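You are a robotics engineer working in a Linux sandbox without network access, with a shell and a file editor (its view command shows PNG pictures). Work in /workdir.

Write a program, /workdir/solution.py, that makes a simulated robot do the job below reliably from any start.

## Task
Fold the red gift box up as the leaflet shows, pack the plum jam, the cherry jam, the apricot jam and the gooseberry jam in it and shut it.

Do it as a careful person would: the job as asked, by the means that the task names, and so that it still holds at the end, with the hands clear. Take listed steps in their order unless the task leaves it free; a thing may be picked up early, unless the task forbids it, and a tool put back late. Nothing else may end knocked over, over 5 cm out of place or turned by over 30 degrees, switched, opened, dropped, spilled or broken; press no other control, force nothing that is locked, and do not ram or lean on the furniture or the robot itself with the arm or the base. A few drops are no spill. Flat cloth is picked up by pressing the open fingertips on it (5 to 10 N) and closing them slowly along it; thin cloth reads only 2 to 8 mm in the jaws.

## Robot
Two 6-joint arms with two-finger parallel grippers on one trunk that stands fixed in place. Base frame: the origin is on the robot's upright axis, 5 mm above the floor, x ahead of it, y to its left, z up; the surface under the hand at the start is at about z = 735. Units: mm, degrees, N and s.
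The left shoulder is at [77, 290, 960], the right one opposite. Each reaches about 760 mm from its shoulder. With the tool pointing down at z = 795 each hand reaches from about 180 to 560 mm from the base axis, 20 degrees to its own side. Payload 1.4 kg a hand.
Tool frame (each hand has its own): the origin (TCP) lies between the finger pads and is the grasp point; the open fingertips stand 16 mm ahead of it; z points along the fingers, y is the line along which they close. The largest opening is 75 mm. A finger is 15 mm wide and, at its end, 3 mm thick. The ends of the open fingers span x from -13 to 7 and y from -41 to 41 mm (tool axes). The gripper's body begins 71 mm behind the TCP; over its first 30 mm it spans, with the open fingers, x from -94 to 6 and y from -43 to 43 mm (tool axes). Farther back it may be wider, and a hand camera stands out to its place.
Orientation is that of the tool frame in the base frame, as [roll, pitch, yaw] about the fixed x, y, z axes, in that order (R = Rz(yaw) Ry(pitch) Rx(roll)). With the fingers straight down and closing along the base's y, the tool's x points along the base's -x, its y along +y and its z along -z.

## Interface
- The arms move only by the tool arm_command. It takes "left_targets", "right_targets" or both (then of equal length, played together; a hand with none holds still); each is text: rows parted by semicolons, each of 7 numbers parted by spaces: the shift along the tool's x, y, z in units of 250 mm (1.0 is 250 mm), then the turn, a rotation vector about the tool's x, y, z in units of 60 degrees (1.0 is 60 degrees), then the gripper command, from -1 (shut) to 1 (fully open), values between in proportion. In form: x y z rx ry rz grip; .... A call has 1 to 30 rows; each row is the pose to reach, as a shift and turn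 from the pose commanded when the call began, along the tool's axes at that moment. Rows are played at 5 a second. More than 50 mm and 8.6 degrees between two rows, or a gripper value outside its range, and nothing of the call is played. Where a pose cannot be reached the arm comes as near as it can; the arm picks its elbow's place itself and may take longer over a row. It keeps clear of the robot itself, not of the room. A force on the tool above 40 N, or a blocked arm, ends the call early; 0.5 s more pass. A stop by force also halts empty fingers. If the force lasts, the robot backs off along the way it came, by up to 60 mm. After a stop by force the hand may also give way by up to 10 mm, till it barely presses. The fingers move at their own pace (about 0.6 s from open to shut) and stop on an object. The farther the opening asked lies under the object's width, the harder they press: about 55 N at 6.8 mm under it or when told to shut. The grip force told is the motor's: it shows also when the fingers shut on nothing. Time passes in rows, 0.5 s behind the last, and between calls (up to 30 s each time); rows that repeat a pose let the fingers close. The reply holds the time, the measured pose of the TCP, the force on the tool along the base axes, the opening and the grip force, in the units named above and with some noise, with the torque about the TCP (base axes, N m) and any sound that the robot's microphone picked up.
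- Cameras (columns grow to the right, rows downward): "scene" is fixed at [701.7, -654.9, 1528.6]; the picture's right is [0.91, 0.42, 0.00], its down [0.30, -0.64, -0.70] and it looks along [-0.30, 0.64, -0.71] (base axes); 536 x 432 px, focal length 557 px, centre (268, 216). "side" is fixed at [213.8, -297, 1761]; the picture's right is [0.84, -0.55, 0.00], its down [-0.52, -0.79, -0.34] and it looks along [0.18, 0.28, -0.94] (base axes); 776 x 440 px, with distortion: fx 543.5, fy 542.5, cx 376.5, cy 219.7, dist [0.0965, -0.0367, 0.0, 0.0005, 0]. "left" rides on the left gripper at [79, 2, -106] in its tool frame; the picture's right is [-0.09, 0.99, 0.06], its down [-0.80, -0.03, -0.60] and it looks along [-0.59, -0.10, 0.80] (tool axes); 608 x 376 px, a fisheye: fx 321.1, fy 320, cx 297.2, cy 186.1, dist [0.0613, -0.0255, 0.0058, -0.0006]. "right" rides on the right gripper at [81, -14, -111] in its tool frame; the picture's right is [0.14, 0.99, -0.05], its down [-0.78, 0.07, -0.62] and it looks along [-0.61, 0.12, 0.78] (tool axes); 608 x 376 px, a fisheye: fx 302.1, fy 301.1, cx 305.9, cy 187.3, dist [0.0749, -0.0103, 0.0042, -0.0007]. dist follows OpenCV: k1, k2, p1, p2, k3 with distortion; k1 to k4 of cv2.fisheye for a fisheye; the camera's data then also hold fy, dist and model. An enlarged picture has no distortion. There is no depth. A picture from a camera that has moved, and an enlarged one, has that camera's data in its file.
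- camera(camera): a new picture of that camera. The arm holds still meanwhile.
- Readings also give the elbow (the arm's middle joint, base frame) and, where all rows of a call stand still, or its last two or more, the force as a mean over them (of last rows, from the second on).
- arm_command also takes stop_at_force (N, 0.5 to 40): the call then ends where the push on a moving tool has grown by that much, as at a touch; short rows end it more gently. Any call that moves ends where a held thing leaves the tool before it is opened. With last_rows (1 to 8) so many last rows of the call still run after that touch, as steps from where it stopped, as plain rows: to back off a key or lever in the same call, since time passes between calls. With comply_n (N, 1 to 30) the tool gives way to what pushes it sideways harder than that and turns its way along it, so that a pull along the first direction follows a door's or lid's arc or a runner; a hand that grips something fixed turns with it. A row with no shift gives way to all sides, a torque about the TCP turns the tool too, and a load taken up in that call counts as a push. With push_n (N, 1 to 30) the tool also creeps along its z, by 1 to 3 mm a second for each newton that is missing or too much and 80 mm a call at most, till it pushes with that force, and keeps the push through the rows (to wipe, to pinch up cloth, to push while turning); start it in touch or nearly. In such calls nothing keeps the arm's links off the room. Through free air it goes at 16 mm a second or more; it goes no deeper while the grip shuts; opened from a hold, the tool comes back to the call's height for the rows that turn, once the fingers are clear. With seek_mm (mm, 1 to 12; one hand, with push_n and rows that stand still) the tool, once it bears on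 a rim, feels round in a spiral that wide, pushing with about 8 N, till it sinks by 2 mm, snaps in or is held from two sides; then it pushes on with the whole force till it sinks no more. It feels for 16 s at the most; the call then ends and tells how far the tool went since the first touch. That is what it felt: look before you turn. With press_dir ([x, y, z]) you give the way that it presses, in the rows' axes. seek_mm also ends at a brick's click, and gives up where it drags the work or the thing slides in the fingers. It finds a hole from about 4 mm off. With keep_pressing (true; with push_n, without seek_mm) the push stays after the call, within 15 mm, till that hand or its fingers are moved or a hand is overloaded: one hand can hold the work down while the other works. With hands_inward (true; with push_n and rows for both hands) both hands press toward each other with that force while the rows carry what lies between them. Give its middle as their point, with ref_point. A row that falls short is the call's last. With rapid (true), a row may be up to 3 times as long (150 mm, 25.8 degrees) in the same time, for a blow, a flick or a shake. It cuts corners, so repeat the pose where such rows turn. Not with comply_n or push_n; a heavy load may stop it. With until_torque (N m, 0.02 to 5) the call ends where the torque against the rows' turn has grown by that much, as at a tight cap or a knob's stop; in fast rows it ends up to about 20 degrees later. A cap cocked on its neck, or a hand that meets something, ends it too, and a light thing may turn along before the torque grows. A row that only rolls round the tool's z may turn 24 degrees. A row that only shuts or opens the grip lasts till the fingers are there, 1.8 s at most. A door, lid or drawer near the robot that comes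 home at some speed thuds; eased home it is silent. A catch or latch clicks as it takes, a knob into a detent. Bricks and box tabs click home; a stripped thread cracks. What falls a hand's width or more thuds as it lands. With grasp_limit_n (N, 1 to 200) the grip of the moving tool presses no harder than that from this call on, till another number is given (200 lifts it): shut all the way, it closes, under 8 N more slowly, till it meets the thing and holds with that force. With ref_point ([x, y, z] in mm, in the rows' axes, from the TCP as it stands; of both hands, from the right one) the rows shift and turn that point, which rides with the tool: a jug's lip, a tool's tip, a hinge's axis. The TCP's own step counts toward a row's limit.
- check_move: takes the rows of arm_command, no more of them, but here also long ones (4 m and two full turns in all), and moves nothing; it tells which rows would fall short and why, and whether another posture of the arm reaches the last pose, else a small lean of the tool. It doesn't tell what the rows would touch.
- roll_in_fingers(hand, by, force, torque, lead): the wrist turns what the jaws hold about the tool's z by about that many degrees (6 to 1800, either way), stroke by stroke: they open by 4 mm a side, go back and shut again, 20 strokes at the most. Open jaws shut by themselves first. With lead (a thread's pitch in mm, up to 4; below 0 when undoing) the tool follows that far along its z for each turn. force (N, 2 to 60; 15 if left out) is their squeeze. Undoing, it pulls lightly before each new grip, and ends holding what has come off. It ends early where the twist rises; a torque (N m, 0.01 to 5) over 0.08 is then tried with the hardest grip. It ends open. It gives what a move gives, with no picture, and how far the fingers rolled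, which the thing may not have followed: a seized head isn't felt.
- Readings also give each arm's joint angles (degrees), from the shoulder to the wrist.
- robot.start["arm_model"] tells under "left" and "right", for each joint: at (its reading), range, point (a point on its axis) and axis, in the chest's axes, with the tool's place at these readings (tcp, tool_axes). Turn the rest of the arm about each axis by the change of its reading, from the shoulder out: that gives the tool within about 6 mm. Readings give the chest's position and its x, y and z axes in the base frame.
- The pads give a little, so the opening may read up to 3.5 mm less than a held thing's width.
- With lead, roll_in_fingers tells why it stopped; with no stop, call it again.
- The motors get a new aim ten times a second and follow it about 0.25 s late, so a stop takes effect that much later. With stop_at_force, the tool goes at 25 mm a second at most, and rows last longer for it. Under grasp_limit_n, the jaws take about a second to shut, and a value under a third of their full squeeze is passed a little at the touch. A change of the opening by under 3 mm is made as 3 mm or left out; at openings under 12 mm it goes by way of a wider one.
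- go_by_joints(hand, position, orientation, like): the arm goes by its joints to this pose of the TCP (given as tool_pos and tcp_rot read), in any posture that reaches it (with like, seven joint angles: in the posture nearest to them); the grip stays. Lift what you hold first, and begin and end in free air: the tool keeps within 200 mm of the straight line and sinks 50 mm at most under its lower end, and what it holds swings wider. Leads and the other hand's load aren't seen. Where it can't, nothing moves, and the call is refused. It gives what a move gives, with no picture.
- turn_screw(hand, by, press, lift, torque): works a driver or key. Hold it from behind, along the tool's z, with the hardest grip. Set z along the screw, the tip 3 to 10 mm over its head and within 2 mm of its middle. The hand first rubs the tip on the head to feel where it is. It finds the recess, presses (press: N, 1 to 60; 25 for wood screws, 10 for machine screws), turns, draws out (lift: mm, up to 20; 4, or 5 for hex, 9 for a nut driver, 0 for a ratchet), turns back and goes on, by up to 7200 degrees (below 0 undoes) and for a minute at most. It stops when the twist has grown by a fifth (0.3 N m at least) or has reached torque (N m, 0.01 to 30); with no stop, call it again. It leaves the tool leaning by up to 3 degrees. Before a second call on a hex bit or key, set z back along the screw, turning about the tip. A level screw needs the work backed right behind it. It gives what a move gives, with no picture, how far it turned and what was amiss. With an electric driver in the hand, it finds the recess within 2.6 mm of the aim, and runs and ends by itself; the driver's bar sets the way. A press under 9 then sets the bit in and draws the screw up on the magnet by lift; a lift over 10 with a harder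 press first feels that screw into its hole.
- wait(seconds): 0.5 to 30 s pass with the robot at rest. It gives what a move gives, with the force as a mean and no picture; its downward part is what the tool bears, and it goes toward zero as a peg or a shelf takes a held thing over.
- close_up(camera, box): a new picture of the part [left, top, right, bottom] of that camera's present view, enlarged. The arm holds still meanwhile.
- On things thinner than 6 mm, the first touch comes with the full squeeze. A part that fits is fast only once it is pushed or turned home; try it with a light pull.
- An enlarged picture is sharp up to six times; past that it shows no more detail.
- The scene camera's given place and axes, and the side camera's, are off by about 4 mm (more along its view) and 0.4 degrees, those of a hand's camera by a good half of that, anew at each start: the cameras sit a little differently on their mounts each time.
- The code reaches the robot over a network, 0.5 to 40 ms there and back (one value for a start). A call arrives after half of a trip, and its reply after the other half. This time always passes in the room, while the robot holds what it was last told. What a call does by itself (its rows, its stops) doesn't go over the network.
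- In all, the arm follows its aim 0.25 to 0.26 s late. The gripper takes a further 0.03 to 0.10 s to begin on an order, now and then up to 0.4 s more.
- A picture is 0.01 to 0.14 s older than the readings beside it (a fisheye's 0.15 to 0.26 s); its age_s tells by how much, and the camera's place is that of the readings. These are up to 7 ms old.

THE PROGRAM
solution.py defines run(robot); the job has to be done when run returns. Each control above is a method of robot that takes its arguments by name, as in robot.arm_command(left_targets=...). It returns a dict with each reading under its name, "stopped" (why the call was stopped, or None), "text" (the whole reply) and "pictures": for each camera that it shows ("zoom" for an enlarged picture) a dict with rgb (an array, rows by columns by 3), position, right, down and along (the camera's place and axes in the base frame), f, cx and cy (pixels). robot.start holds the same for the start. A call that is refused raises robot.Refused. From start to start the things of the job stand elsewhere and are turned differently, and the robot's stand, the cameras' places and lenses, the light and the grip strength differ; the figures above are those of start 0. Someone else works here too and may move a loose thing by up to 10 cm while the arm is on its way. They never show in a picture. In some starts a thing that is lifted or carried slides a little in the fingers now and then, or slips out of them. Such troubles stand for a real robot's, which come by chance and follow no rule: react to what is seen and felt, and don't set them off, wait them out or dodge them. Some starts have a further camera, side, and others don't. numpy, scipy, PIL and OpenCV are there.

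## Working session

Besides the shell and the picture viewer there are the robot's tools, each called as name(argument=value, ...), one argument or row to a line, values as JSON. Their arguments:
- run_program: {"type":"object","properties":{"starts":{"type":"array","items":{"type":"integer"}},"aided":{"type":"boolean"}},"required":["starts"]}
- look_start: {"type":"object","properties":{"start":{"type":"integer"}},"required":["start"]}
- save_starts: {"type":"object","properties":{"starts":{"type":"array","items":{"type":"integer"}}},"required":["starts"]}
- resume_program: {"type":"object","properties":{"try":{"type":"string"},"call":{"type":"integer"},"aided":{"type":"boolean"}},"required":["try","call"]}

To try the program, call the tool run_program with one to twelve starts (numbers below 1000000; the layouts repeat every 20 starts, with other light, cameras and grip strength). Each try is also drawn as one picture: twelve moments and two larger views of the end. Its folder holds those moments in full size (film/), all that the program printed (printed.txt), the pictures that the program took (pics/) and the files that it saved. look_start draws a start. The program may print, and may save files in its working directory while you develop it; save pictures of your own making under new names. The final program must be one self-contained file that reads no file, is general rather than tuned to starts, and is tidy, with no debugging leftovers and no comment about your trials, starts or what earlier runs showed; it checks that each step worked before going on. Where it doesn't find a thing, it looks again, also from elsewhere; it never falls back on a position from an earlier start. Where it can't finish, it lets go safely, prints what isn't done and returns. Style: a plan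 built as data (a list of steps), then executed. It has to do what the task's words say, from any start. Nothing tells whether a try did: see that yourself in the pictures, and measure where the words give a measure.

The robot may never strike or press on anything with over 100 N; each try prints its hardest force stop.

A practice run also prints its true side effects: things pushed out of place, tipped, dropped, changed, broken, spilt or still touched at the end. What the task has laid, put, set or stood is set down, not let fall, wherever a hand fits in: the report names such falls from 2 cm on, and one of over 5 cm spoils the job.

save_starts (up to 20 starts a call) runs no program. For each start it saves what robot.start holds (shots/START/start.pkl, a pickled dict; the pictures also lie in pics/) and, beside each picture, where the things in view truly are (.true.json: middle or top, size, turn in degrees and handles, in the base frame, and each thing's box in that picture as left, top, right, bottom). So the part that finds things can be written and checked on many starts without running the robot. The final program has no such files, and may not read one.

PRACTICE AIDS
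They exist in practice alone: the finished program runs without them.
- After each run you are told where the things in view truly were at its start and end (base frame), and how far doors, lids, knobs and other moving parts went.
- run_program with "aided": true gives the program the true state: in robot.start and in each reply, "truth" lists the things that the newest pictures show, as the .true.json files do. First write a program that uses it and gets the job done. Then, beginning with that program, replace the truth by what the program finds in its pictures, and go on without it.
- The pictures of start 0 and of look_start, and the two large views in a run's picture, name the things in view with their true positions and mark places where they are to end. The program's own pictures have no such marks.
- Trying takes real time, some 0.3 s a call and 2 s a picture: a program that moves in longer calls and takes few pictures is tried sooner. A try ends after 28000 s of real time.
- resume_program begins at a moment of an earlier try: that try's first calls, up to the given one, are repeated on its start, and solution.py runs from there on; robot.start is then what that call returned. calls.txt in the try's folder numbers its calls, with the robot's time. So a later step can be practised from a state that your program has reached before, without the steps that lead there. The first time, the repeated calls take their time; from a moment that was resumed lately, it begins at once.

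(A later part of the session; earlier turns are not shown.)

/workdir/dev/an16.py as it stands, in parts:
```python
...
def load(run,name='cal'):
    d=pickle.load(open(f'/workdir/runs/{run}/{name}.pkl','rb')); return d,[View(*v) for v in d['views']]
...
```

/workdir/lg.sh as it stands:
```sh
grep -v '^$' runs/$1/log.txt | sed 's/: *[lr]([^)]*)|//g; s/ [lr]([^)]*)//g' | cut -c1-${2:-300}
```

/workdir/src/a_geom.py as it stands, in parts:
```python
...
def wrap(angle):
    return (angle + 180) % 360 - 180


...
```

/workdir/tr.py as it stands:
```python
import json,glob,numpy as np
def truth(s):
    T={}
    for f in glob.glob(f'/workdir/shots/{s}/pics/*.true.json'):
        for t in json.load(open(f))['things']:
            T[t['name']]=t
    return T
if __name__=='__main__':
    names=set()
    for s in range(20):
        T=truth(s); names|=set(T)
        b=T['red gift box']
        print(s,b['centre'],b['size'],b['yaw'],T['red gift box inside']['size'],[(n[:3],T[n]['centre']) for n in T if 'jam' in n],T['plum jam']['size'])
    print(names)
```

```bash
cd /workdir && ls -la dev/old_* && cat dev/old_twohand.py | head -80; cat > dev/an40.py <<'EOF'
exec(open('/workdir/dev/env2.py').read())
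for s in (1,9,15,2,11,17,12,6):
    f=sorted(glob.glob(f'/workdir/runs/070_start{s}/look*.pkl'))[0]; d=pickle.load(open(f,'rb')); b=d['T']['red gift box']
    m,c=d['before']; print(s,m[:4]-np.r_[b['centre'],wrap(b['yaw']-180)],np.sqrt(np.diag(c))[:4],b['size'])
EOF
python3 dev/an40.py
```

```text
-rw-r--r-- 1 agent agent 4101 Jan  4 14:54 dev/old_clamp.py
-rw-r--r-- 1 agent agent 1969 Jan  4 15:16 dev/old_heel.py
-rw-r--r-- 1 agent agent 4073 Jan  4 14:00 dev/old_pinch.py
-rw-r--r-- 1 agent agent 2896 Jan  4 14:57 dev/old_ridge.py
-rw-r--r-- 1 agent agent 5654 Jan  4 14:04 dev/old_twohand.py
# ---------------------------------------------------------------- folding

WALL = 51.3

# A way to work on the card: `hand` goes through `aims` while the other hand, if any, rests at `hold`.
Way = namedtuple("Way", "hand aims hold style", defaults=(None, None))


def pins(box, hand, spots, press, gap=50):
    """Aims that press both fingertips on flat card."""
    home = Y if hand == "left" else -Y
    for lean, (u, v), yaw in itertools.product((25, 10), spots, (0, 30, -30, 60, -60)):
        back = turn(Z, yaw) @ box.axes @ home
        yield Aim(box.at(u, v, HALF_CARD + 1), leaning(back, lean) @ closing(np.cross(Z, back)), gap, 0, -press * Z)


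def side_aim(box, name, style, angle, bite):
    """The pad of the outer finger against the edge of a side, its tip `bite` below that edge."""
    along, finger, pitch = style
    out = box.axes @ PANELS[name].out
    radial, normal = cosd(angle) * out + sind(angle) * Z, cosd(angle) * Z - sind(angle) * out
    edge = box.at(0, along, 0) + 91.5 * out + WALL * radial - HALF_CARD * normal
    tool = leaning(out, 5 - (0.85 * angle if bite < 5 else 0)) @ turn(out, pitch) @ closing(finger * out)
    return Aim(edge - bite * (Z if angle < 90 else radial), tool, np.interp(angle, (50, 100), (48 if bite < 5 else 65, 25)), finger,
               np.interp(angle, (0, 12, 150), (0, 3.5, 4)) * normal - np.interp(angle, (15, 45, 80), (9, 9 if bite < 5 else 4, 0)) * radial)


class Folder(Watcher):
    """The robot, folding card."""

    def choose(self, ways, holds=None):
        """The first way with ample room, or else the roomiest; `holds` gives the other hand's choices."""
        most, best, rests = 0, None, {}
        for way in ways:
            mate = other(way.hand)
            alone = self.room(way.hand, way.aims, self.parked(mate))
            if alone <= most:
                continue
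            if holds and mate not in rests:
                rests[mate] = [(self.room(mate, [hold, hold.shifted(60 * Z)], self.parked(way.hand)), hold)
                               for hold in holds(mate)]
            for room, hold in rests.get(mate, [(alone, None)]):
                if hold and room > most:
                    room = min(room, self.room(way.hand, way.aims[::-1], hold))
                if room > most:
                    most, best = room, way._replace(hold=hold)
                if most > 6:
                    return best
        if not best:
            raise NoRoom("the arms have no room for it")
        return best

    def pin(self, hand, aim):
        self.travel(hand, aim.shifted(70 * Z))
        self.move(hand, aim.shifted(6 * Z), rest=0)
        self.move(hand, aim.shifted(NONE), aim, stride=4, rest=0)

    def unpin(self, hand):
        aim = self.hands[hand].aim
        self.move(hand, aim.shifted(3 * Z), aim.shifted(70 * Z), rest=0)

    def side_way(self, box, name):
        sign = PANELS[name].out[0]
        styles = [(along, finger, pitch) for pitch in (0, 12, -12) for along in (0, 25, -25, 50, -50) for finger in (1, -1)]
        ways = [Way(hand, [side_aim(box, name, style, 0, 0).shifted(8 * sign * box.axes[:, 0] + height * Z) for height in (0, 50)]
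                    + [side_aim(box, name, style, angle, 13) for angle in (15, 90, 150)], style=style)
                for style in styles for hand in HANDS]
        return self.choose(ways, lambda hand: pins(box, hand, [(-sign * u, v) for u in (20, 35) for v in (0, 25, -25)], 22))

    def sweep(self, hand, aims, **options):
        """Push along the aims, leaning in as the hand falls behind; return how many were reached."""
        extra = 0
        for count, aim in enumerate(aims):
            ahead = unit(aim.point - self.hands[hand].aim.by(aim.finger).point)
            self.move(hand, aim.but(force=aim.force + extra * ahead), stride=5, rest=0, **options)
            miss = aim.point - self.where(hand, aim.finger).point
            self.trace(f"{miss @ ahead:.0f}/{extra:.1f}", hand)
            if norm(miss) > 20:
                return count
            extra = np.clip(extra + 0.15 * miss @ ahead, -4, 8)
1 [-2.7 -0.1  0.8  0.2] [2.4 2.3 2.4 0.2] [183.0, 153.0, 3.0]
9 [ 1.   2.4 -2.3  0.5] [2.3 2.2 2.3 0.2] [183.0, 153.0, 3.0]
15 [-0.2  3.  -0.6 -0.5] [2.3 2.3 2.5 0.2] [183.0, 153.0, 3.0]
2 [-1.2 -0.1 -0.1 -0. ] [2.1 2.1 2.3 0.2] [183.0, 153.0, 3.0]
11 [-0.2  1.2 -0.3  0.4] [2.3 2.3 2.3 0.2] [183.0, 153.0, 3.0]
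17 [-0.9 -0.1 -1.9  0.2] [2.4 2.4 2.5 0.2] [183.0, 153.0, 3.0]
12 [2.4 1.5 0.2 0.3] [2.3 2.3 2.5 0.2] [183.0, 153.0, 3.0]
6 [-1.1  2.4  0.2 -0.3] [2.3 2.2 2.3 0.2] [183.0, 153.0, 3.0]
```

```bash
cd /workdir/runs && for s in 1 2 15 17; do echo "#### $s"; grep -v '^$' 070_start$s/log.txt | sed -n '/== 2 /,/== 4 /p' | sed 's/-3: *[lr]([^)]*)|//; s/|\(0\|4\|8\|12\|16\): [^|]*//g' | cut -c1-260 ; done
```

```text
#### 1
== 2 raise the left side
slide [331. -15.  -6.]: |: box=321,-89,2 l(0,31,2 g70)|: box=331,-36,-2 l(2,38,2 g70)|
look box=331,-33,-2
-3: box=333,-33,-2 r(67,-25,-6 g69)|20: LS=29 r(64,-22,-7 g64)|24: box=330,-34,-3 LS=34 r(65,-21,-7 g63)|28: box=329,-34,-3 LS=38 r(66,-21,-8 g61)|28:  r(66,-21,-8 g61)|
look box=327,-34,-3 LS=15
-3: box=328,-34,-3 LS=12 r(65,1,-5 g70)|-3: box=327,-34,-3 r(66,1,-5 g70)|20: LS=43 r(62,1,-6 g64)|24: LS=48 r(62,1,-7 g62)|28: box=326,-34,-3 LS=52 r(64,2,-7 g59)|28: box=316,-34,-3 LS=47 r(73,2,-7 g54)|
look box=313,-34,-3 LS=23
-3: box=315,-34,-3 LS=22 r(64,1,-5 g68)|20: box=312,-34,-3 LS=55 r(66,2,-6 g56)|24: box=309,-34,-2 LS=58 r(71,3,-7 g49)|28: box=293,-35,-2 LS=61 r(80,3,-7 g41)|28:  r(79,4,-7 g41)|
look box=289,-35,-2 LS=30
slide [346.  25.  -6.]: |: box=312,-14,-3 l(4,-24,2 g70)|: box=340,14,-5 l(7,-21,2 g70)|
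look box=341,15,-5
-3: box=342,15,-5 LS=39 r(63,-49,-6 g61)|-3: LS=49 r(63,-49,-5 g54)|20: box=340,15,-5 LS=130 r(61,-49,-7 g15)|24: box=334,15,-5 LS=119 r(69,-49,-8 g9)|raise the left side: the right arm stopped: stopped in row 1 (right hand): the force on the tool passed its l
look box=307,17,-5 LS=66
slide [361.  25.  -6.]: |: box=327,18,-5 l(6,-28,1 g70)|: box=350,21,-6 l(11,-28,2 g70)|
look box=351,22,-6
-3: box=354,21,-6 r(48,-22,-5 g60)|-3: box=355,21,-6 LS=74 r(47,-22,-5 g49)|20: LS=137 LFE=-4 LBE=-4 r(47,-22,-6 g24)|24: LS=138 LFE=-7 LBE=-7 r(46,-22,-7 g23)|28: box=352,21,-6 LS=142 LFE=-11 LBE=-11 r(49,-22,-7 g18)|28: box=350,22,-7 LFE=-13 LBE=-13 r(53,-22
look box=344,22,-7 LS=85 LFE=1 LBE=1
cpu 4 [ck 239 2]
== 3 raise the right side
-3: box=343,21,-7 RFE=2 l(-79,58,-1 g64)|
look box=347,19,-7
-3: box=346,19,-7 l(-76,48,0 g70)|20: RS=31 l(-74,46,1 g66)|24: RS=36 l(-74,46,0 g64)|28: RS=42 l(-75,46,0 g62)|28:  l(-75,46,0 g62)|
look RS=17
-3: box=345,19,-7 l(-73,47,0 g70)|20: RS=50 l(-71,45,1 g63)|24: RS=56 l(-71,46,0 g61)|28: box=346,19,-7 RS=62 l(-71,46,0 g60)|28:  l(-73,46,0 g58)|
look RS=30
-3: box=345,19,-7 RS=33 l(-68,49,0 g69)|-3: box=344,19,-7 RS=40 l(-68,49,0 g64)|20: box=345,19,-7 RS=136 RFE=-3 RBE=-3 l(-65,48,0 g20)|24: RS=138 RFE=-7 RBE=-6 l(-65,47,0 g18)|28: RS=139 RFE=-9 RBE=-9 l(-67,47,0 g16)|28:  l(-67,47,-1 g15)|
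look RS=78 RFE=0 RBE=0
-3: box=342,19,-7 l(-56,-1,0 g63)|-3: box=341,19,-7 LS=84 l(-56,-1,0 g54)|20: RS=139 RFE=-8 RBE=-8 l(-53,-1,0 g28)|24: RS=141 RFE=-12 RBE=-12 l(-52,-1,0 g27)|28: RS=142 RFE=-16 RBE=-16 l(-52,-1,-1 g25)|28: RS=147 RFE=-23 RBE=-23 l(-57,-2,1 g18)|
look box=341,20,-6 RS=88 RFE=-12 RBE=-12
cpu 3 [ck 376 3]
== 4 fold the left front ear in
#### 2
== 2 raise the left side
slide [361. -15.  -6.]: |: box=409,-19,-8 l(-14,-28,0 g70)|: box=384,-15,-6 l(-22,-24,-1 g70)|
look 
-3: box=385,-15,-6 r(69,-25,-2 g66)|20: LS=29 r(64,-25,-6 g62)|24: box=384,-15,-7 LS=34 r(65,-25,-6 g61)|28: LS=37 r(69,-25,-6 g56)|28: box=383,-15,-7 LS=36 r(73,-24,-5 g53)|
look box=381,-14,-7 LS=14
-3: box=382,-15,-7 r(69,-24,-1 g64)|-3: LS=15 r(68,-23,-1 g64)|20: LS=44 r(65,-25,-5 g59)|24: LS=49 r(65,-25,-6 g57)|28: box=377,-14,-7 LS=50 r(73,-24,-6 g50)|28: box=373,-14,-7 LS=47 r(79,-24,-5 g46)|
look box=371,-14,-7 LS=23
-3: box=373,-14,-7 r(67,-49,-2 g64)|-3: LS=24 r(66,-48,-2 g64)|20: LS=104 r(68,-51,-3 g15)|24: box=366,-12,-7 LS=114 r(77,-50,-3 g3)|28: box=364,-13,-7 LS=118 r(76,-49,-5 g3)|28: box=364,-12,-7 r(76,-50,-5 g2)|
look box=361,-12,-7 LS=64
-3: box=363,-12,-7 r(50,-26,-2 g65)|-3: box=365,-12,-7 LS=67 r(50,-26,-2 g52)|20: box=363,-12,-8 LS=139 LFE=-7 LBE=-7 r(54,-26,-2 g18)|24: LBE=-8 r(57,-25,-3 g15)|28: LFE=-8 r(56,-25,-3 g15)|28:  r(57,-25,-3 g14)|
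look box=356,-10,-8 LS=83 LFE=0 LBE=0
cpu 2 [ck 190 2]
== 3 raise the right side
-3:  r(-74,46,-1 g72)|20: box=357,-10,-8 RS=32 r(-72,49,2 g67)|24: RS=38 r(-72,48,1 g66)|28: RS=43 r(-73,48,1 g64)|28:  r(-72,48,1 g64)|
look RS=18
-3:  r(-72,23,0 g69)|20: RS=54 r(-71,23,1 g60)|24: box=358,-10,-8 RS=59 r(-74,23,0 g57)|28: box=360,-11,-8 LS=82 RS=61 r(-80,23,0 g50)|28: box=365,-12,-9 RS=56 r(-90,22,0 g44)|
look box=365,-13,-9 LS=77 LFE=-2 RS=29
-3: RS=48 l(-69,1,-2 g54)|-3: RS=62 l(-68,1,-2 g43)|20: RS=134 l(-66,1,-2 g18)|24: RS=135 RFE=-2 RBE=-1 l(-65,0,-2 g17)|28: RS=137 RFE=-5 RBE=-5 l(-68,1,-2 g13)|28: box=366,-13,-9 l(-69,0,-1 g13)|
look LFE=-1 RS=76 RFE=-1 RBE=-1
-3: RS=79 l(-57,0,-3 g41)|20: RS=139 RFE=-8 RBE=-8 l(-58,0,-1 g22)|24: RS=140 RFE=-10 RBE=-10 l(-62,0,-3 g18)|28: RS=142 RFE=-13 RBE=-13 l(-64,-1,-2 g14)|28: RFE=-12 l(-64,-1,-2 g14)|
look box=367,-13,-9 RS=85 RFE=1 RBE=1
cpu 2 [ck 304 3]
== 4 fold the left front ear in
#### 15
== 2 raise the left side
slide [361. -15.  -6.]: |: box=403,1,-3 l(-9,-33,2 g70)|: box=372,-11,-4 l(-12,-31,2 g70)|
look box=371,-11,-4
-3: box=372,-11,-4 r(68,-47,-5 g70)|20: LS=30 r(62,-48,-6 g67)|24: box=371,-11,-4 LS=35 r(62,-48,-6 g66)|28: LS=41 r(61,-49,-8 g65)|28:  r(61,-49,-8 g65)|
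look LS=16
-3: box=372,-11,-4 r(69,-46,-5 g67)|-3: LS=17 r(68,-46,-6 g67)|20: LS=48 r(62,-47,-6 g61)|24: box=371,-11,-4 LS=53 r(63,-47,-6 g60)|28: LS=59 r(63,-47,-7 g58)|28:  r(63,-47,-7 g58)|
look LS=28
-3: box=372,-11,-4 r(63,-47,-5 g66)|-3: box=371,-11,-4 r(64,-47,-5 g66)|20: box=371,-11,-5 LS=108 r(61,-48,-6 g20)|24: box=370,-12,-5 LS=132 r(62,-45,-7 g14)|28: LS=135 r(61,-46,-9 g13)|28: LFE=-2 LBE=-2 r(61,-46,-9 g13)|
look box=367,-11,-5 LS=72 LFE=-1 LBE=-1
-3: box=370,-11,-5 r(50,-24,-5 g60)|-3: box=371,-11,-5 r(49,-24,-6 g50)|20: LS=137 LFE=-5 LBE=-5 r(44,-24,-6 g27)|24: LS=139 LFE=-8 LBE=-8 r(43,-25,-6 g26)|28: LS=140 LFE=-11 LBE=-11 r(43,-24,-7 g24)|28: LS=141 LFE=-14 LBE=-14 r(43,-24,-7 g24)|
look box=365,-10,-5 LS=87 LFE=-9 LBE=-9
cpu 2 [ck 191 2]
== 3 raise the right side
-3:  l(-75,49,-1 g69)|20: RS=30 l(-72,49,-1 g66)|24: RS=36 l(-71,50,-1 g65)|28: RS=42 l(-70,50,-1 g64)|28:  l(-70,50,-1 g64)|
look RS=17
-3:  r(-74,49,-3 g67)|20: RS=51 r(-71,49,-2 g60)|24: box=366,-10,-5 RS=56 r(-71,49,-2 g59)|28: RS=62 r(-71,49,-3 g57)|28:  r(-71,49,-3 g57)|
look RS=30
-3: RS=31 l(-70,0,-2 g66)|-3: RS=32 l(-70,0,-2 g66)|20: RS=124 l(-66,0,-1 g20)|24: RS=135 RFE=-1 RBE=-1 l(-65,0,-1 g18)|28: RS=136 RFE=-3 RBE=-3 l(-65,1,-2 g17)|28: RS=139 RFE=-6 RBE=-6 l(-67,1,-2 g14)|
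look RS=75 RFE=0 RBE=0
-3:  l(-59,-2,-2 g52)|20: RS=137 RFE=-4 RBE=-4 l(-55,0,-1 g26)|24: RS=139 RFE=-8 RBE=-8 l(-55,0,-2 g24)|28: RS=140 RFE=-11 RBE=-11 l(-54,0,-2 g23)|28: RS=141 RFE=-13 RBE=-13 l(-54,0,-2 g23)|
look box=367,-10,-5 RS=86 RFE=-7 RBE=-7
cpu 2 [ck 306 3]
== 4 fold the left front ear in
#### 17
== 2 raise the left side
-3: box=268,-6,-5 l(70,-1,0 g68)|20: LS=30 l(67,3,-2 g65)|24: LS=35 l(67,5,-4 g63)|28: LS=37 l(74,4,-4 g56)|28: LS=36 l(79,4,-1 g53)|
look box=265,-5,-4 LS=15
-3: box=267,-6,-5 l(67,-1,0 g68)|20: LS=47 l(65,3,-1 g63)|24: LS=53 l(66,4,-2 g60)|28: box=266,-6,-5 LS=56 l(71,4,-1 g55)|28: LS=54 l(77,4,-1 g52)|
look box=263,-5,-4 LS=25
slide [331. 105. -12.]: |: box=293,37,-6 l(5,-22,2 g70)|: box=324,86,-9 l(7,-14,2 g70)|
look box=324,88,-9
-3: box=326,87,-9 l(68,2,-1 g66)|-3: LS=26 l(68,2,-1 g66)|20: LS=132 l(62,7,-6 g16)|24: LS=133 l(63,7,-6 g13)|28: LS=134 LFE=-1 LBE=-1 l(64,8,-6 g12)|28: LS=135 l(65,9,-6 g11)|
look box=324,88,-8 LS=74
-3: box=325,87,-8 l(53,4,-2 g68)|-3: box=327,87,-9 l(53,5,-3 g59)|20: LS=137 LFE=-5 LBE=-5 l(48,9,-5 g25)|24: LS=139 LFE=-8 LBE=-8 l(47,10,-6 g24)|28: box=325,87,-8 LS=143 LFE=-14 LBE=-14 l(54,10,-5 g16)|28:  l(56,11,-5 g14)|
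look box=321,87,-8 LS=85 LFE=1 LBE=1
cpu 2 [ck 188 2]
== 3 raise the right side
slide [346.  65. -18.]: |: box=332,91,-9 l(4,-24,2 g70)|: box=344,65,-11 l(3,-29,3 g70)|
look 
-3: box=343,66,-11 l(-74,56,-1 g67)|
look box=344,65,-12
-3: box=343,65,-11 l(-74,57,-1 g68)|20: RS=30 l(-69,55,1 g65)|24: RS=35 l(-70,55,2 g64)|28: RS=40 l(-69,55,2 g62)|28:  l(-69,55,1 g62)|
look RS=16
-3: box=343,65,-11 l(-72,57,-2 g68)|20: box=343,64,-12 RS=48 l(-69,56,2 g62)|24: RS=53 l(-68,55,2 g60)|28: RS=59 l(-69,55,1 g58)|28:  l(-68,55,2 g58)|
look RS=28
-3: box=342,65,-12 l(-72,55,-2 g65)|-3: box=341,65,-12 RS=40 l(-71,55,-3 g58)|20: RS=131 l(-67,53,0 g16)|24: RS=134 l(-67,52,1 g15)|28: RS=136 RFE=-3 RBE=-3 l(-66,52,0 g13)|28: RFE=-4 RBE=-4 l(-66,52,0 g13)|
look RS=75 RFE=0 RBE=-1
-3: box=340,65,-11 l(-55,50,0 g66)|-3: box=339,65,-11 l(-56,50,-1 g58)|20: RS=138 RFE=-7 RBE=-7 l(-53,47,0 g26)|24: RS=140 RFE=-10 RBE=-10 l(-53,47,0 g24)|28: RS=142 RFE=-16 RBE=-16 l(-53,47,0 g22)|28: RFE=-17 RBE=-17 l(-53,47,0 g22)|
look RS=88 RFE=-12 RBE=-12
cpu 4 [ck 333 3]
== 4 fold the left front ear in
```

```bash
cd /workdir && for s in 15 17; do echo "#### $s"; sh lg.sh 070_start$s 420 | sed -n '/== 12 /,$p'; done; echo; sh lg.sh 070_start1 420 | sed -n '/== 12 /,/== 16/p'
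```

```text
#### 15
== 12 raise the back wall
-3: box=370,-18,-3|-30: flap=3|4: flap=9|8: flap=16|12: flap=22|16: flap=28|20: flap=35|24: flap=41|28: flap=47|28: flap=48|
look flap=24
: front=90|: flap=25|: back=2 lid=2|: box=370,-18,-3 tilt1 back=12 lid=8|: back=24 lid=13|: back=37 lid=14 flap=26|: box=370,-18,-3 back=52|: back=67 lid=13|: back=84 lid=11|: back=91 lid=16|: lid=31|: lid=46|
look front=89 back=46 lid=23
cpu 1 [ck 763 12]
== 13 fold the left wing in
: front=90 back=21 lid=61|: box=370,-18,-2 back=12 lid=66|: box=371,-18,-2 back=11 flap=24|: box=371,-19,-1 back=13 lid=65|: back=23 lid=30 flap=26|
look box=371,-18,-1 front=89
slide [361. -15. -12.]: |: box=370,-23,-4 front=90 inner=93 back=24|: box=367,-23,-8|: box=364,-21,-12|
look front=89 top=86 back=23
: front=90|: back=21 lid=27 flap=25|: back=22 flap=13 LW=9|: box=363,-21,-13 top=87 back=20 lid=30 flap=15 LW=43|: box=364,-21,-10 inner=92 back=21 lid=29 flap=20 LW=94|: back=22 lid=27 flap=15 LW=102|: flap=8 LW=112|
look box=363,-20,-10 front=89 back=23 lid=29 flap=16 LW=64
: front=90|: back=24 lid=28 LW=76|: box=359,-20,-13 LW=96|: box=358,-19,-14 top=88 back=20 lid=29 LW=89|
look box=354,-18,-16 front=89 inner=91 back=28 lid=27 LBE=98 LW=64
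: front=90|: LW=76|: box=350,-17,-19 top=89 back=27 lid=29 LW=96|: box=350,-16,-19 back=20 lid=31 LW=90|
look box=347,-15,-21 front=89 back=30 lid=29 LW=64 RBE=98
slide [361. -15.  -6.]: |: box=348,-19,-18 front=90 top=88 inner=92 back=29|: box=353,-20,-13 inner=93|: box=360,-20,-8 back=28|
look box=360,-20,-7 front=89 top=86
: front=90|: LW=77|: box=356,-19,-10 top=88 lid=30 LW=95|: box=355,-19,-10 back=19 LW=94|
look box=352,-19,-12 front=89 top=89 inner=90 back=28 lid=27 LW=64
cpu 3 [ck 915 13]
FAILED 13 fold the left wing in
#### 17
== 12 raise the back wall
-3: box=344,57,-9|-30: flap=2|4: flap=9|8: flap=15|12: flap=23|16: flap=29|20: flap=36|24: flap=43|28: flap=49|28
look flap=25
: front=90 top=91|: lid=1 flap=26|: back=2 lid=2|: back=11 lid=9|: back=23 lid=13|: back=37 lid=14|: back=53|: back=69 lid=12|: back=85 lid=11|: box=344,56,-9 back=92 lid=18|: lid=34|: lid=50|
look box=344,57,-9 front=89 top=90 back=46 lid=25
cpu 1 [ck 680 12]
== 13 fold the left wing in
: front=90 top=91 inner=89 back=14 lid=73 flap=27|: box=344,56,-9 back=7 lid=78 flap=26|: box=345,56,-9 back=16 lid=36|
look front=89 top=90
: box=345,56,-8 front=90 top=92 back=0 lid=68|: box=345,55,-8 lid=67|: lid=66 LS=90 RS=90|: box=347,55,-7 lid=64|: box=348,55,-6 lid=65 flap=35|: box=346,55,-7 lid=64 flap=38|: box=343,56,-10 inner=88 lid=60 flap=41|
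look front=89 top=91 inner=89 back=6 lid=35 flap=26
: front=90 top=92 inner=88 back=0 lid=58|: box=344,56,-9|: box=345,56,-8 lid=54|: box=347,56,-7 lid=50|: box=346,57,-7 lid=47 flap=40|: box=343,57,-10 top=93 lid=43 flap=35|: box=342,57,-11 lid=42|
look box=341,57,-11 front=89 top=91 back=6 lid=36 flap=26 RBE=99
: front=90 top=93 back=0 lid=59|: box=342,57,-10|: box=343,57,-9 inner=87 lid=56|: box=345,58,-8 lid=50|: box=343,58,-9 lid=45 flap=31|: box=341,58,-11 top=94 lid=43 flap=32|: box=341,58,-12 lid=42 flap=33|
look box=340,58,-12 front=89 top=92 back=6 lid=36 flap=26
: front=90 top=94 back=4 lid=35|: lid=32|: back=6 flap=12 LW=11|: box=339,58,-12 back=2 lid=35 flap=16 LW=50|: box=341,58,-11 lid=36 flap=19 LW=94|: flap=13 LW=103|: back=3 lid=35 flap=7 LW=113|
look box=340,59,-11 front=89 top=92 flap=16 LW=64
cpu 2 [ck 820 13]
FAILED 13 fold the left wing in

== 12 raise the back wall
-3: box=348,14,-9|-30: flap=4|4: flap=10|8: flap=17|12: flap=23|16: flap=30|20: flap=36|24: flap=40|28: flap=43|28: box=349,18,-9 flap=38|
look box=351,27,-9 flap=18
: back=1 lid=2 flap=19|: back=3 lid=3|: back=12 lid=9|: back=24 lid=13|: back=39 lid=14|: back=53 lid=13|: back=70 lid=12|: back=85 lid=11|: back=91 lid=17|: lid=33|: lid=48|
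look back=46 lid=24
cpu 1 [ck 776 12]
== 13 fold the left wing in
: back=45|: back=44 lid=23|: flap=10 LW=13|: box=347,27,-8 top=95 back=43 lid=24 flap=14 LW=47|: box=344,29,-2 tilt1 inner=84 lid=22 LW=90|: box=345,29,-2 back=45 lid=21 LW=101|: box=344,29,-2 tilt1 lid=19 flap=11 LW=111|
look box=343,30,-3 lid=20 flap=14 LBE=98 LW=63 RBE=98
: LW=76|: box=341,29,-5 lid=21 LW=99|: box=340,29,-5 LW=170|
look lid=22 LW=99
cpu 1 [ck 835 13]
== 14 fold the right wing in
: back=43|: flap=7 RW=12|: box=346,30,-7 back=40 lid=23 flap=13 RW=47|: box=344,30,-8 back=41 flap=14 RW=93|: lid=22 flap=10 RW=102|: flap=4 RW=114|
look back=43 flap=12 RW=66
: RW=72|: box=345,29,-8 back=39 lid=26 RW=121|: back=33 lid=37 flap=3 RW=172|
look back=41 lid=24 flap=9 RW=99
cpu 1 [ck 893 14]
== 15 fold the flap in
slide [361. -15.  -6.]: |: box=353,16,-7 top=94 inner=86|: box=357,1,-6|: box=363,-14,-6|
look top=93 lid=23
: top=94 inner=85 back=42|: lid=22|: back=28 lid=25 flap=48|: back=23 lid=24 flap=99|
look box=363,-14,-5 back=42 flap=55
cpu 1 [ck 927 15]
== 16 pack the plum jam
```

```bash
cd /workdir && sh lg.sh 070_start2 300 | sed -n '/== 16 /,$p' | head -50; echo; sh lg.sh 070_start9 200 | head -30;  for s in 1 2 15 17; do echo "#### $s"; sh lg.sh 070_start$s 130 | sed -n '/== 4 /,/== 12/p' | grep  -e '^look' -e '^[a-z].*: [a-z]' -e ^slide| tr '\n' ';'; done
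```

```text
== 16 pack the plum jam
plum [276.3 161.   28.1] 0
down: back=41|
look back=40
plum [146.2 181.1  20.1] 0
down
look 
plum [-30.7 -25.5  23.1] 0
cpu 1 [ck 808 16]
== 17 pack the cherry jam
cherry [266.3  73.8  28.1] 0
pack the cherry jam: the left arm stopped: stopped in row 7 (left hand): the held thing left the tool; the commanded pose is now the measured one
look 
cherry [166.4 102.2  19.1] 90
down
look 
cherry [ 30.9 -26.   22.1] 90
cpu 1 [ck 841 17]
== 18 pack the apricot jam
apricot [291.1   5.6  28.1] 0
down
look 
apricot [176.8 -65.   20.1] 0
pack the apricot jam: the right arm stopped: stopped in row 6 (right hand): the held thing left the tool; the commanded pose is now the measured one
look 
apricot [196.3 -16.9  19.1] 90
pack the apricot jam: the apricot jam isn't between the fingers
look 
apricot [195.  -15.   19.1] 90
pack the apricot jam: the apricot jam isn't between the fingers
look 
apricot [185.5 -12.3  19.1] 90
pack the apricot jam: the apricot jam isn't between the fingers
look 
apricot [175.9  -8.6  19.1] 90
pack the apricot jam: the apricot jam isn't between the fingers
look 
apricot [175.8  -7.6  19.1] 90
pack the apricot jam: the apricot jam isn't between the fingers
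look 
apricot [175.8  -7.6  19.1] 90
cpu 2 [ck 929 18]
FAILED 18 pack the apricot jam

== 0 find the blank
look box=355,-14,-47
cpu 2 [ck 48 0]
== 1 find the jams
look 
cpu 0 [ck 66 1]
== 2 raise the left side
slide [361. -15. -12.]: |: box=366,-1,-46|: box=354,-27,-45|: box=365,-7,-45|: box=357,-29,-44|: box=363,-8,-43|: box=361,-16,-43|
look box=361,-18,-43
slide [361. -15. -12.]: |: box=370,-5,-42|: box=359,-30,-41|: box=368,-8,-41|: box=362,-32,-40|: box=363,-28,-40|
look box=363,-26,-40
slide [361. -15. -12.]: |: box=371,-11,-39|: box=360,-38,-38|: box=370,-11,-38|: box=363,-36,-37|: box=364,-30,-37|
look box=364,-28,-37
slide [361. -15. -12.]: |: box=372,-11,-37|: box=364,-35,-36|: box=372,-7,-36|: box=369,-13,-36|
look box=368,-15,-35
slide [361. -15. -12.]: |: box=375,0,-35|: box=370,-29,-35|: box=376,-5,-35|: box=372,-13,-34|
look box=370,-15,-34
raise the left side: the box doesn't slide where it should
look 
slide [361. -15. -12.]: |: box=376,-3,-34|: box=371,-29,-34|: box=377,-5,-34|: box=372,-13,-34|
look box=371,-15,-34
slide [361. -15. -12.]: |: box=377,0,-34|: box=370,-27,-34|: box=376,-5,-34|: box=369,-14,-33|
look box=369,-15,-33
slide [361. -15. -12.]: |: box=375,0,-33|: box=370,-28,-34|: box=375,-7,-34|: box=371,-13,-34|
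look box=370,-16,-34
slide [361. -15. -12.]: |: box=375,-4,-34|: box=369,-29,-34|: box=374,-7,-34|: box=369,-14,-34|
look box=368,-17,-34
slide [361. -15. -12.]: |: box=375,-3,-33|: box=370,-30,-33|: box=377,-4,-33|: box=371,-14,-33|
look box=371,-15,-33
raise the left side: the box doesn't slide where it should
#### 1
look LFE=78;look RS=89 RFE=77;look inner=0 LS=84 LBE=81;look RS=89 RBE=83;look top=0 inner=12;look front=51 top=37 inner=18 LS=85 LFE=83 RFE=84;look box=341,17,-6 front=52 top=51 inner=63 LS=86 LFE=84 RS=89 RFE=86;look front=52 top=51 inner=64 LS=86 LFE=84 RFE=86;look front=89 top=91 inner=88 LS=89 RS=90;look front=89 LBE=99;look box=348,16,-9 RBE=99;#### 2
look LS=83 LFE=85;look RS=84 RFE=81;look box=368,-10,-9 front=-1 top=0 inner=0 back=0 LS=81 LBE=78;look RS=82 RBE=81;look box=371,-16,-7 top=1 inner=12;look front=52 top=21 inner=26 LFE=85 RS=82 RFE=81;slide [361. -15.   0.]: |: box=369,1,-7 front=51 LFE=84 RBE=80|: box=370,-10,-7 front=50|;look ;look front=89 top=89 inner=90;look front=89 top=89 LS=90 LBE=99;look box=369,-10,-6 front=89 RS=89 RBE=99;#### 15
look LS=84 LFE=79;look RS=87 RFE=83;look box=366,-10,-5 front=0 top=0 back=0 LS=88 LBE=74 RS=86;look RS=87 RBE=81;look box=370,-13,-3 top=0 inner=8 LS=88 LFE=79;look box=371,-16,-2 top=1 inner=18 LS=88 LFE=72 LBE=73;look front=51 top=8 inner=48 LS=81 LFE=80 RFE=83;look front=52 top=37 inner=71 LFE=85 RS=87 RFE=85;look front=52 top=39 inner=71 LS=88 LFE=85 RS=87 RFE=85;look front=52 top=40 inner=71 LS=88 LFE=85 RS=87 RFE=85;look front=89 top=88 inner=91;look box=370,-16,-3 front=89 back=0 LBE=99;look box=370,-16,-3 front=89 RBE=99;#### 17
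look LS=84 LFE=83;look RS=83 RFE=81;look box=338,67,-11 top=0 back=0 LS=83 LBE=81;look RS=88 RBE=84;look box=343,63,-9 LFE=83;look box=344,58,-9 top=1 inner=17 LFE=79;look front=52 top=20 inner=36 LS=83 LFE=83 RFE=82;look front=89 top=89 inner=90;look front=89 top=89 LBE=99;look box=344,58,-9 front=89 top=89 RBE=100;
```

```bash
cd /workdir && for s in 1 15 17; do echo "#### $s"; grep -v '^$' runs/070_start$s/log.txt | sed -n '/== 9 /,/== 10/p' | sed 's/ [LR][FB]E=[0-9]*//g; s/ [LR]S=[0-9]*//g' | cut -c1-560; done; ls runs/070_start2 | grep -v pkl; grep -n -i 'left the tool' -B3 -A1 runs/070_start2/calls.txt | cut -c1-200
```

```text
#### 1
== 9 roll the front wall over till it locks
:  l(-56,115,79 g50)|: front=79 top=41 l(-57,64,76 g50)|: front=91 top=65 inner=30 l(-57,79,24 g47)|: box=342,18,-6 front=90 top=77 inner=40 l(-56,79,24 g38)|: box=341,18,-6 top=96 inner=53 l(-57,77,23 g23)|: top=98 inner=61 l(-56,77,24 g18)|: top=70 inner=108 l(-57,73,27 g10)|:  l(60,74,64 g10)|:  l(60,74,64 g10)|:  l(61,74,63 g10)|:  l(61,74,63 g10)|:  l(60,74,63 g10)|:  l(58,76,58 g10)|
look box=341,17,-6 front=52 top=51 inner=63
: front=51 l(-56,82,68 g49)|: front=58 inner=62 l(-57,57,60 g50)|: front=75 inner=67 l(-56,84,21 g47)|: front=84 top=61 inner=74 l(-57,79,15 g38)|: front=88 top=72 inner=89 l(-57,78,15 g22)|: front=90 top=70 inner=109 l(-57,78,17 g10)|: box=342,17,-6 l(-58,74,24 g10)|:  l(58,73,64 g10)|:  l(58,72,64 g10)|:  l(59,72,63 g10)|:  l(59,73,63 g10)|:  l(58,74,62 g10)|:  l(56,75,58 g10)|
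look front=52 top=51 inner=64
:  l(-56,82,68 g50)|: front=58 top=50 inner=62 l(-58,57,61 g50)|: front=75 top=51 inner=66 l(-57,83,21 g47)|: front=85 top=61 inner=75 l(-57,78,16 g37)|: box=341,16,-6 front=88 top=71 inner=88 l(-57,77,15 g23)|: box=341,15,-6 front=90 top=72 inner=109 l(-57,78,16 g8)|: box=347,17,-8 top=71 l(-60,74,20 g8)|: box=347,17,-9 l(54,73,63 g8)|:  l(54,73,63 g8)|: box=348,17,-9 l(53,73,63 g8)|: box=348,16,-9 l(54,74,62 g8)|: top=72 l(54,74,62 g8)|: inner=108 l(51,75,57 g8)|  ~ heard: click, click
look front=89 top=91 inner=88
cpu 3 [ck 671 9]
== 10 crease the left back ear
#### 15
== 9 roll the front wall over till it locks
:  l(-56,117,77 g50)|: front=81 top=10 inner=53 l(-56,61,78 g50)|: front=91 top=18 inner=86 l(-58,81,21 g47)|: box=371,-16,-2 front=89 top=16 inner=103 l(-57,80,26 g37)|: box=371,-17,-2 top=21 inner=112 l(-58,79,29 g28)|: top=32 inner=115 l(-57,80,30 g22)|: front=90 top=47 inner=123 l(-59,76,32 g12)|: top=50 l(59,75,68 g11)|: top=52 inner=121 l(58,77,63 g11)|: top=53 l(58,76,62 g11)|: top=55 inner=120 l(56,76,61 g11)|: top=67 inner=110 l(55,76,58 g11)|: top=70 inner=107 l(55,77,56 g11)|
look front=52 top=37 inner=71
:  l(-55,86,68 g50)|: front=63 l(-54,57,62 g50)|: front=76 top=39 inner=80 l(-56,85,19 g47)|: box=370,-17,-2 front=84 top=47 inner=91 l(-56,82,14 g37)|: front=89 top=53 inner=108 l(-56,80,13 g21)|: front=90 top=60 inner=118 l(-56,81,14 g10)|: top=61 inner=117 l(-57,78,24 g10)|:  l(59,74,64 g10)|: top=63 inner=115 l(59,73,62 g10)|: top=67 inner=112 l(59,73,61 g10)|: top=69 inner=109 l(58,73,60 g10)|:  l(58,73,58 g10)|: top=70 l(56,74,54 g10)|
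look front=52 top=39 inner=71
: front=51 l(-56,85,69 g51)|: front=63 l(-55,57,62 g51)|: front=76 top=41 inner=80 l(-57,85,19 g45)|: front=85 top=38 inner=102 l(-58,80,13 g36)|: front=89 top=52 inner=108 l(-58,80,13 g22)|: front=90 top=60 inner=117 l(-57,80,15 g10)|: top=62 inner=116 l(-59,77,24 g10)|: top=63 inner=115 l(57,74,64 g10)|: top=66 inner=112 l(57,73,62 g11)|: top=69 inner=109 l(57,73,61 g11)|:  l(57,73,60 g11)|: top=70 l(56,73,59 g11)|:  l(54,74,53 g11)|
look front=52 top=40 inner=71
:  l(-55,84,67 g50)|: front=63 l(-53,57,62 g50)|: front=76 inner=79 l(-56,85,18 g47)|: front=84 top=48 inner=89 l(-56,82,14 g37)|: front=89 top=53 inner=107 l(-57,78,15 g21)|: front=90 top=62 inner=118 l(-56,79,15 g9)|: box=372,-17,-3 top=64 inner=116 l(-59,78,21 g10)|: inner=115 l(56,75,63 g9)|: top=70 inner=110 l(56,75,62 g10)|: top=75 inner=105 l(56,74,60 g10)|  ~ heard: click, click
: top=80 inner=100 l(56,74,59 g10)|:  l(55,74,57 g10)|: top=84 inner=96 l(53,75,52 g10)|
look front=89 top=88 inner=91
cpu 3 [ck 657 9]
== 10 crease the left back ear
#### 17
== 9 roll the front wall over till it locks
: front=51 l(-56,115,78 g50)|: front=82 top=22 inner=38 l(-57,60,76 g50)|: front=91 top=38 inner=63 l(-56,78,24 g47)|: top=36 inner=88 l(-56,76,22 g37)|: front=90 inner=107 l(-56,76,25 g26)|: front=89 top=46 inner=114 l(-55,76,25 g18)|: front=90 top=56 inner=121 l(-56,73,26 g10)|: inner=120 l(61,73,66 g10)|: top=58 l(61,73,65 g10)|: top=62 inner=117 l(61,73,65 g10)|  ~ heard: click, click
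: top=81 inner=99 l(61,73,63 g10)|: top=82 inner=98 l(60,73,60 g10)|: top=87 inner=94 l(58,74,57 g10)|
look front=89 top=89 inner=90
cpu 1 [ck 575 9]
== 10 crease the left back ear
calls.txt
film
film.png
log.txt
pics
printed.txt
solution.py
```

```bash
cd /workdir && ls runs/070_start2/spot* && cat > dev/an41.py <<'EOF'
exec(open('/workdir/dev/env2.py').read())
ims=[]
for f in sorted(glob.glob('/workdir/runs/070_start2/spot*.pkl'))[:7]:
    d=pickle.load(open(f,'rb')); t=d['T'][d['jar']+' jam']; print({k:v for k,v in t.items() if k!='box'}); ims.append(d['views'][0][1]['rgb'])
d=pickle.load(open(glob.glob('/workdir/runs/070_start2/jars*.pkl')[0],'rb')); ims+=[d['views'][k][1]['rgb'] for k in(0,2)]
cv2.imwrite('m.png',np.vstack([np.hstack(ims[k:k+3]) for k in(0,3,6)])[...,::-1])
EOF
python3 dev/an41.py; cat dev/viz.py
```

```text
runs/070_start2/spot0776.pkl
runs/070_start2/spot0792.pkl
runs/070_start2/spot0811.pkl
runs/070_start2/spot0827.pkl
runs/070_start2/spot0844.pkl
runs/070_start2/spot0863.pkl
runs/070_start2/spot0878.pkl
runs/070_start2/spot0888.pkl
runs/070_start2/spot0899.pkl
runs/070_start2/spot0912.pkl
runs/070_start2/spot0922.pkl
{'name': 'plum jam', 'centre': [665.0, 123.0, 774.0], 'size': [41.0, 41.0, 43.0], 'yaw': -128.0, 'tilt': 0, 'foot_top_z': [753.0, 796.0]}
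{'name': 'plum jam', 'centre': [539.0, 161.0, 766.0], 'size': [41.0, 41.0, 43.0], 'yaw': -114.0, 'tilt': 0, 'foot_top_z': [745.0, 787.0]}
{'name': 'cherry jam', 'centre': [643.0, 38.0, 774.0], 'size': [41.0, 41.0, 43.0], 'yaw': 130.0, 'tilt': 0, 'foot_top_z': [753.0, 796.0]}
{'name': 'cherry jam', 'centre': [548.0, 80.0, 765.0], 'size': [41.0, 41.0, 43.0], 'yaw': 73.0, 'tilt': 90, 'foot_top_z': [737.0, 793.0]}
{'name': 'apricot jam', 'centre': [658.0, -33.0, 774.0], 'size': [41.0, 41.0, 43.0], 'yaw': -27.0, 'tilt': 0, 'foot_top_z': [753.0, 796.0]}
{'name': 'apricot jam', 'centre': [535.0, -87.0, 766.0], 'size': [41.0, 41.0, 43.0], 'yaw': 17.0, 'tilt': 0, 'foot_top_z': [745.0, 787.0]}
{'name': 'apricot jam', 'centre': [561.0, -42.0, 765.0], 'size': [41.0, 41.0, 43.0], 'yaw': -28.0, 'tilt': 90, 'foot_top_z': [736.0, 794.0]}
def overlay(w,view,box=None,scale=1,dots=True):
    box=box or w.box; im=view.picture['rgb'][...,::-1].copy()
    im=(255*(im/255)**.7).astype(np.uint8)
    if view.depth is not None:
        d=cv2.resize(view.depth,None,fx=4,fy=4,interpolation=cv2.INTER_NEAREST)[2:im.shape[0]+2,2:im.shape[1]+2]; im[d<5e3]=im[d<5e3]*.8+np.array([40,0,0])
    im=cv2.resize(im,None,fx=scale,fy=scale,interpolation=cv2.INTER_AREA)
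    for n in PANELS:
        for q in view.camera.project(box.on(n,RIMS[n][0][::2])): cv2.circle(im,tuple(int(v) for v in np.clip(((q+.5)*scale-.5).round(),-1e4,1e4)),0,(0,255,255),-1)
    return im
def sheet(ims,cols,name='/workdir/m.png',W=None):
    if W: ims=[cv2.resize(i,(W,int(i.shape[0]*W/i.shape[1])),interpolation=cv2.INTER_AREA) for i in ims]
    H=max(i.shape[0] for i in ims); W=max(i.shape[1] for i in ims); M=np.zeros(((len(ims)+cols-1)//cols*H,cols*W,3),np.uint8)
    for k,i in enumerate(ims): r,c=divmod(k,cols); M[r*H:r*H+i.shape[0],c*W:c*W+i.shape[1]]=i
    cv2.imwrite(name,M)
def scatter(pts,title='',W=230,H=190,yl=None):
    im=np.full((H,W,3),255,np.uint8); a=np.array([p[:2] for p in pts],float); lo,hi=a.min(0),a.max(0)+1e-6
    if yl: lo[1],hi[1]=yl
    P=lambda x,y:(int(8+(x-lo[0])/(hi[0]-lo[0])*(W-16)),int(H-8-(y-lo[1])/(hi[1]-lo[1])*(H-26)))
    if yl:
        for y in np.arange(np.ceil(lo[1]*2)/2,hi[1]+.01,.5): cv2.line(im,P(lo[0],y),P(hi[0],y),(0,0,0) if y==0 else (210,210,210))
    for p in pts: cv2.circle(im,P(*p[:2]),2,p[2] if len(p)>2 else (0,0,200),-1)
    cv2.putText(im,'%s x%.1f..%.1f y%.1f..%.1f'%(title,lo[0],hi[0],lo[1],hi[1]),(2,11),0,.36,(0,0,0)); cv2.rectangle(im,(0,0),(W-1,H-1),(0,0,0)); return im
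```

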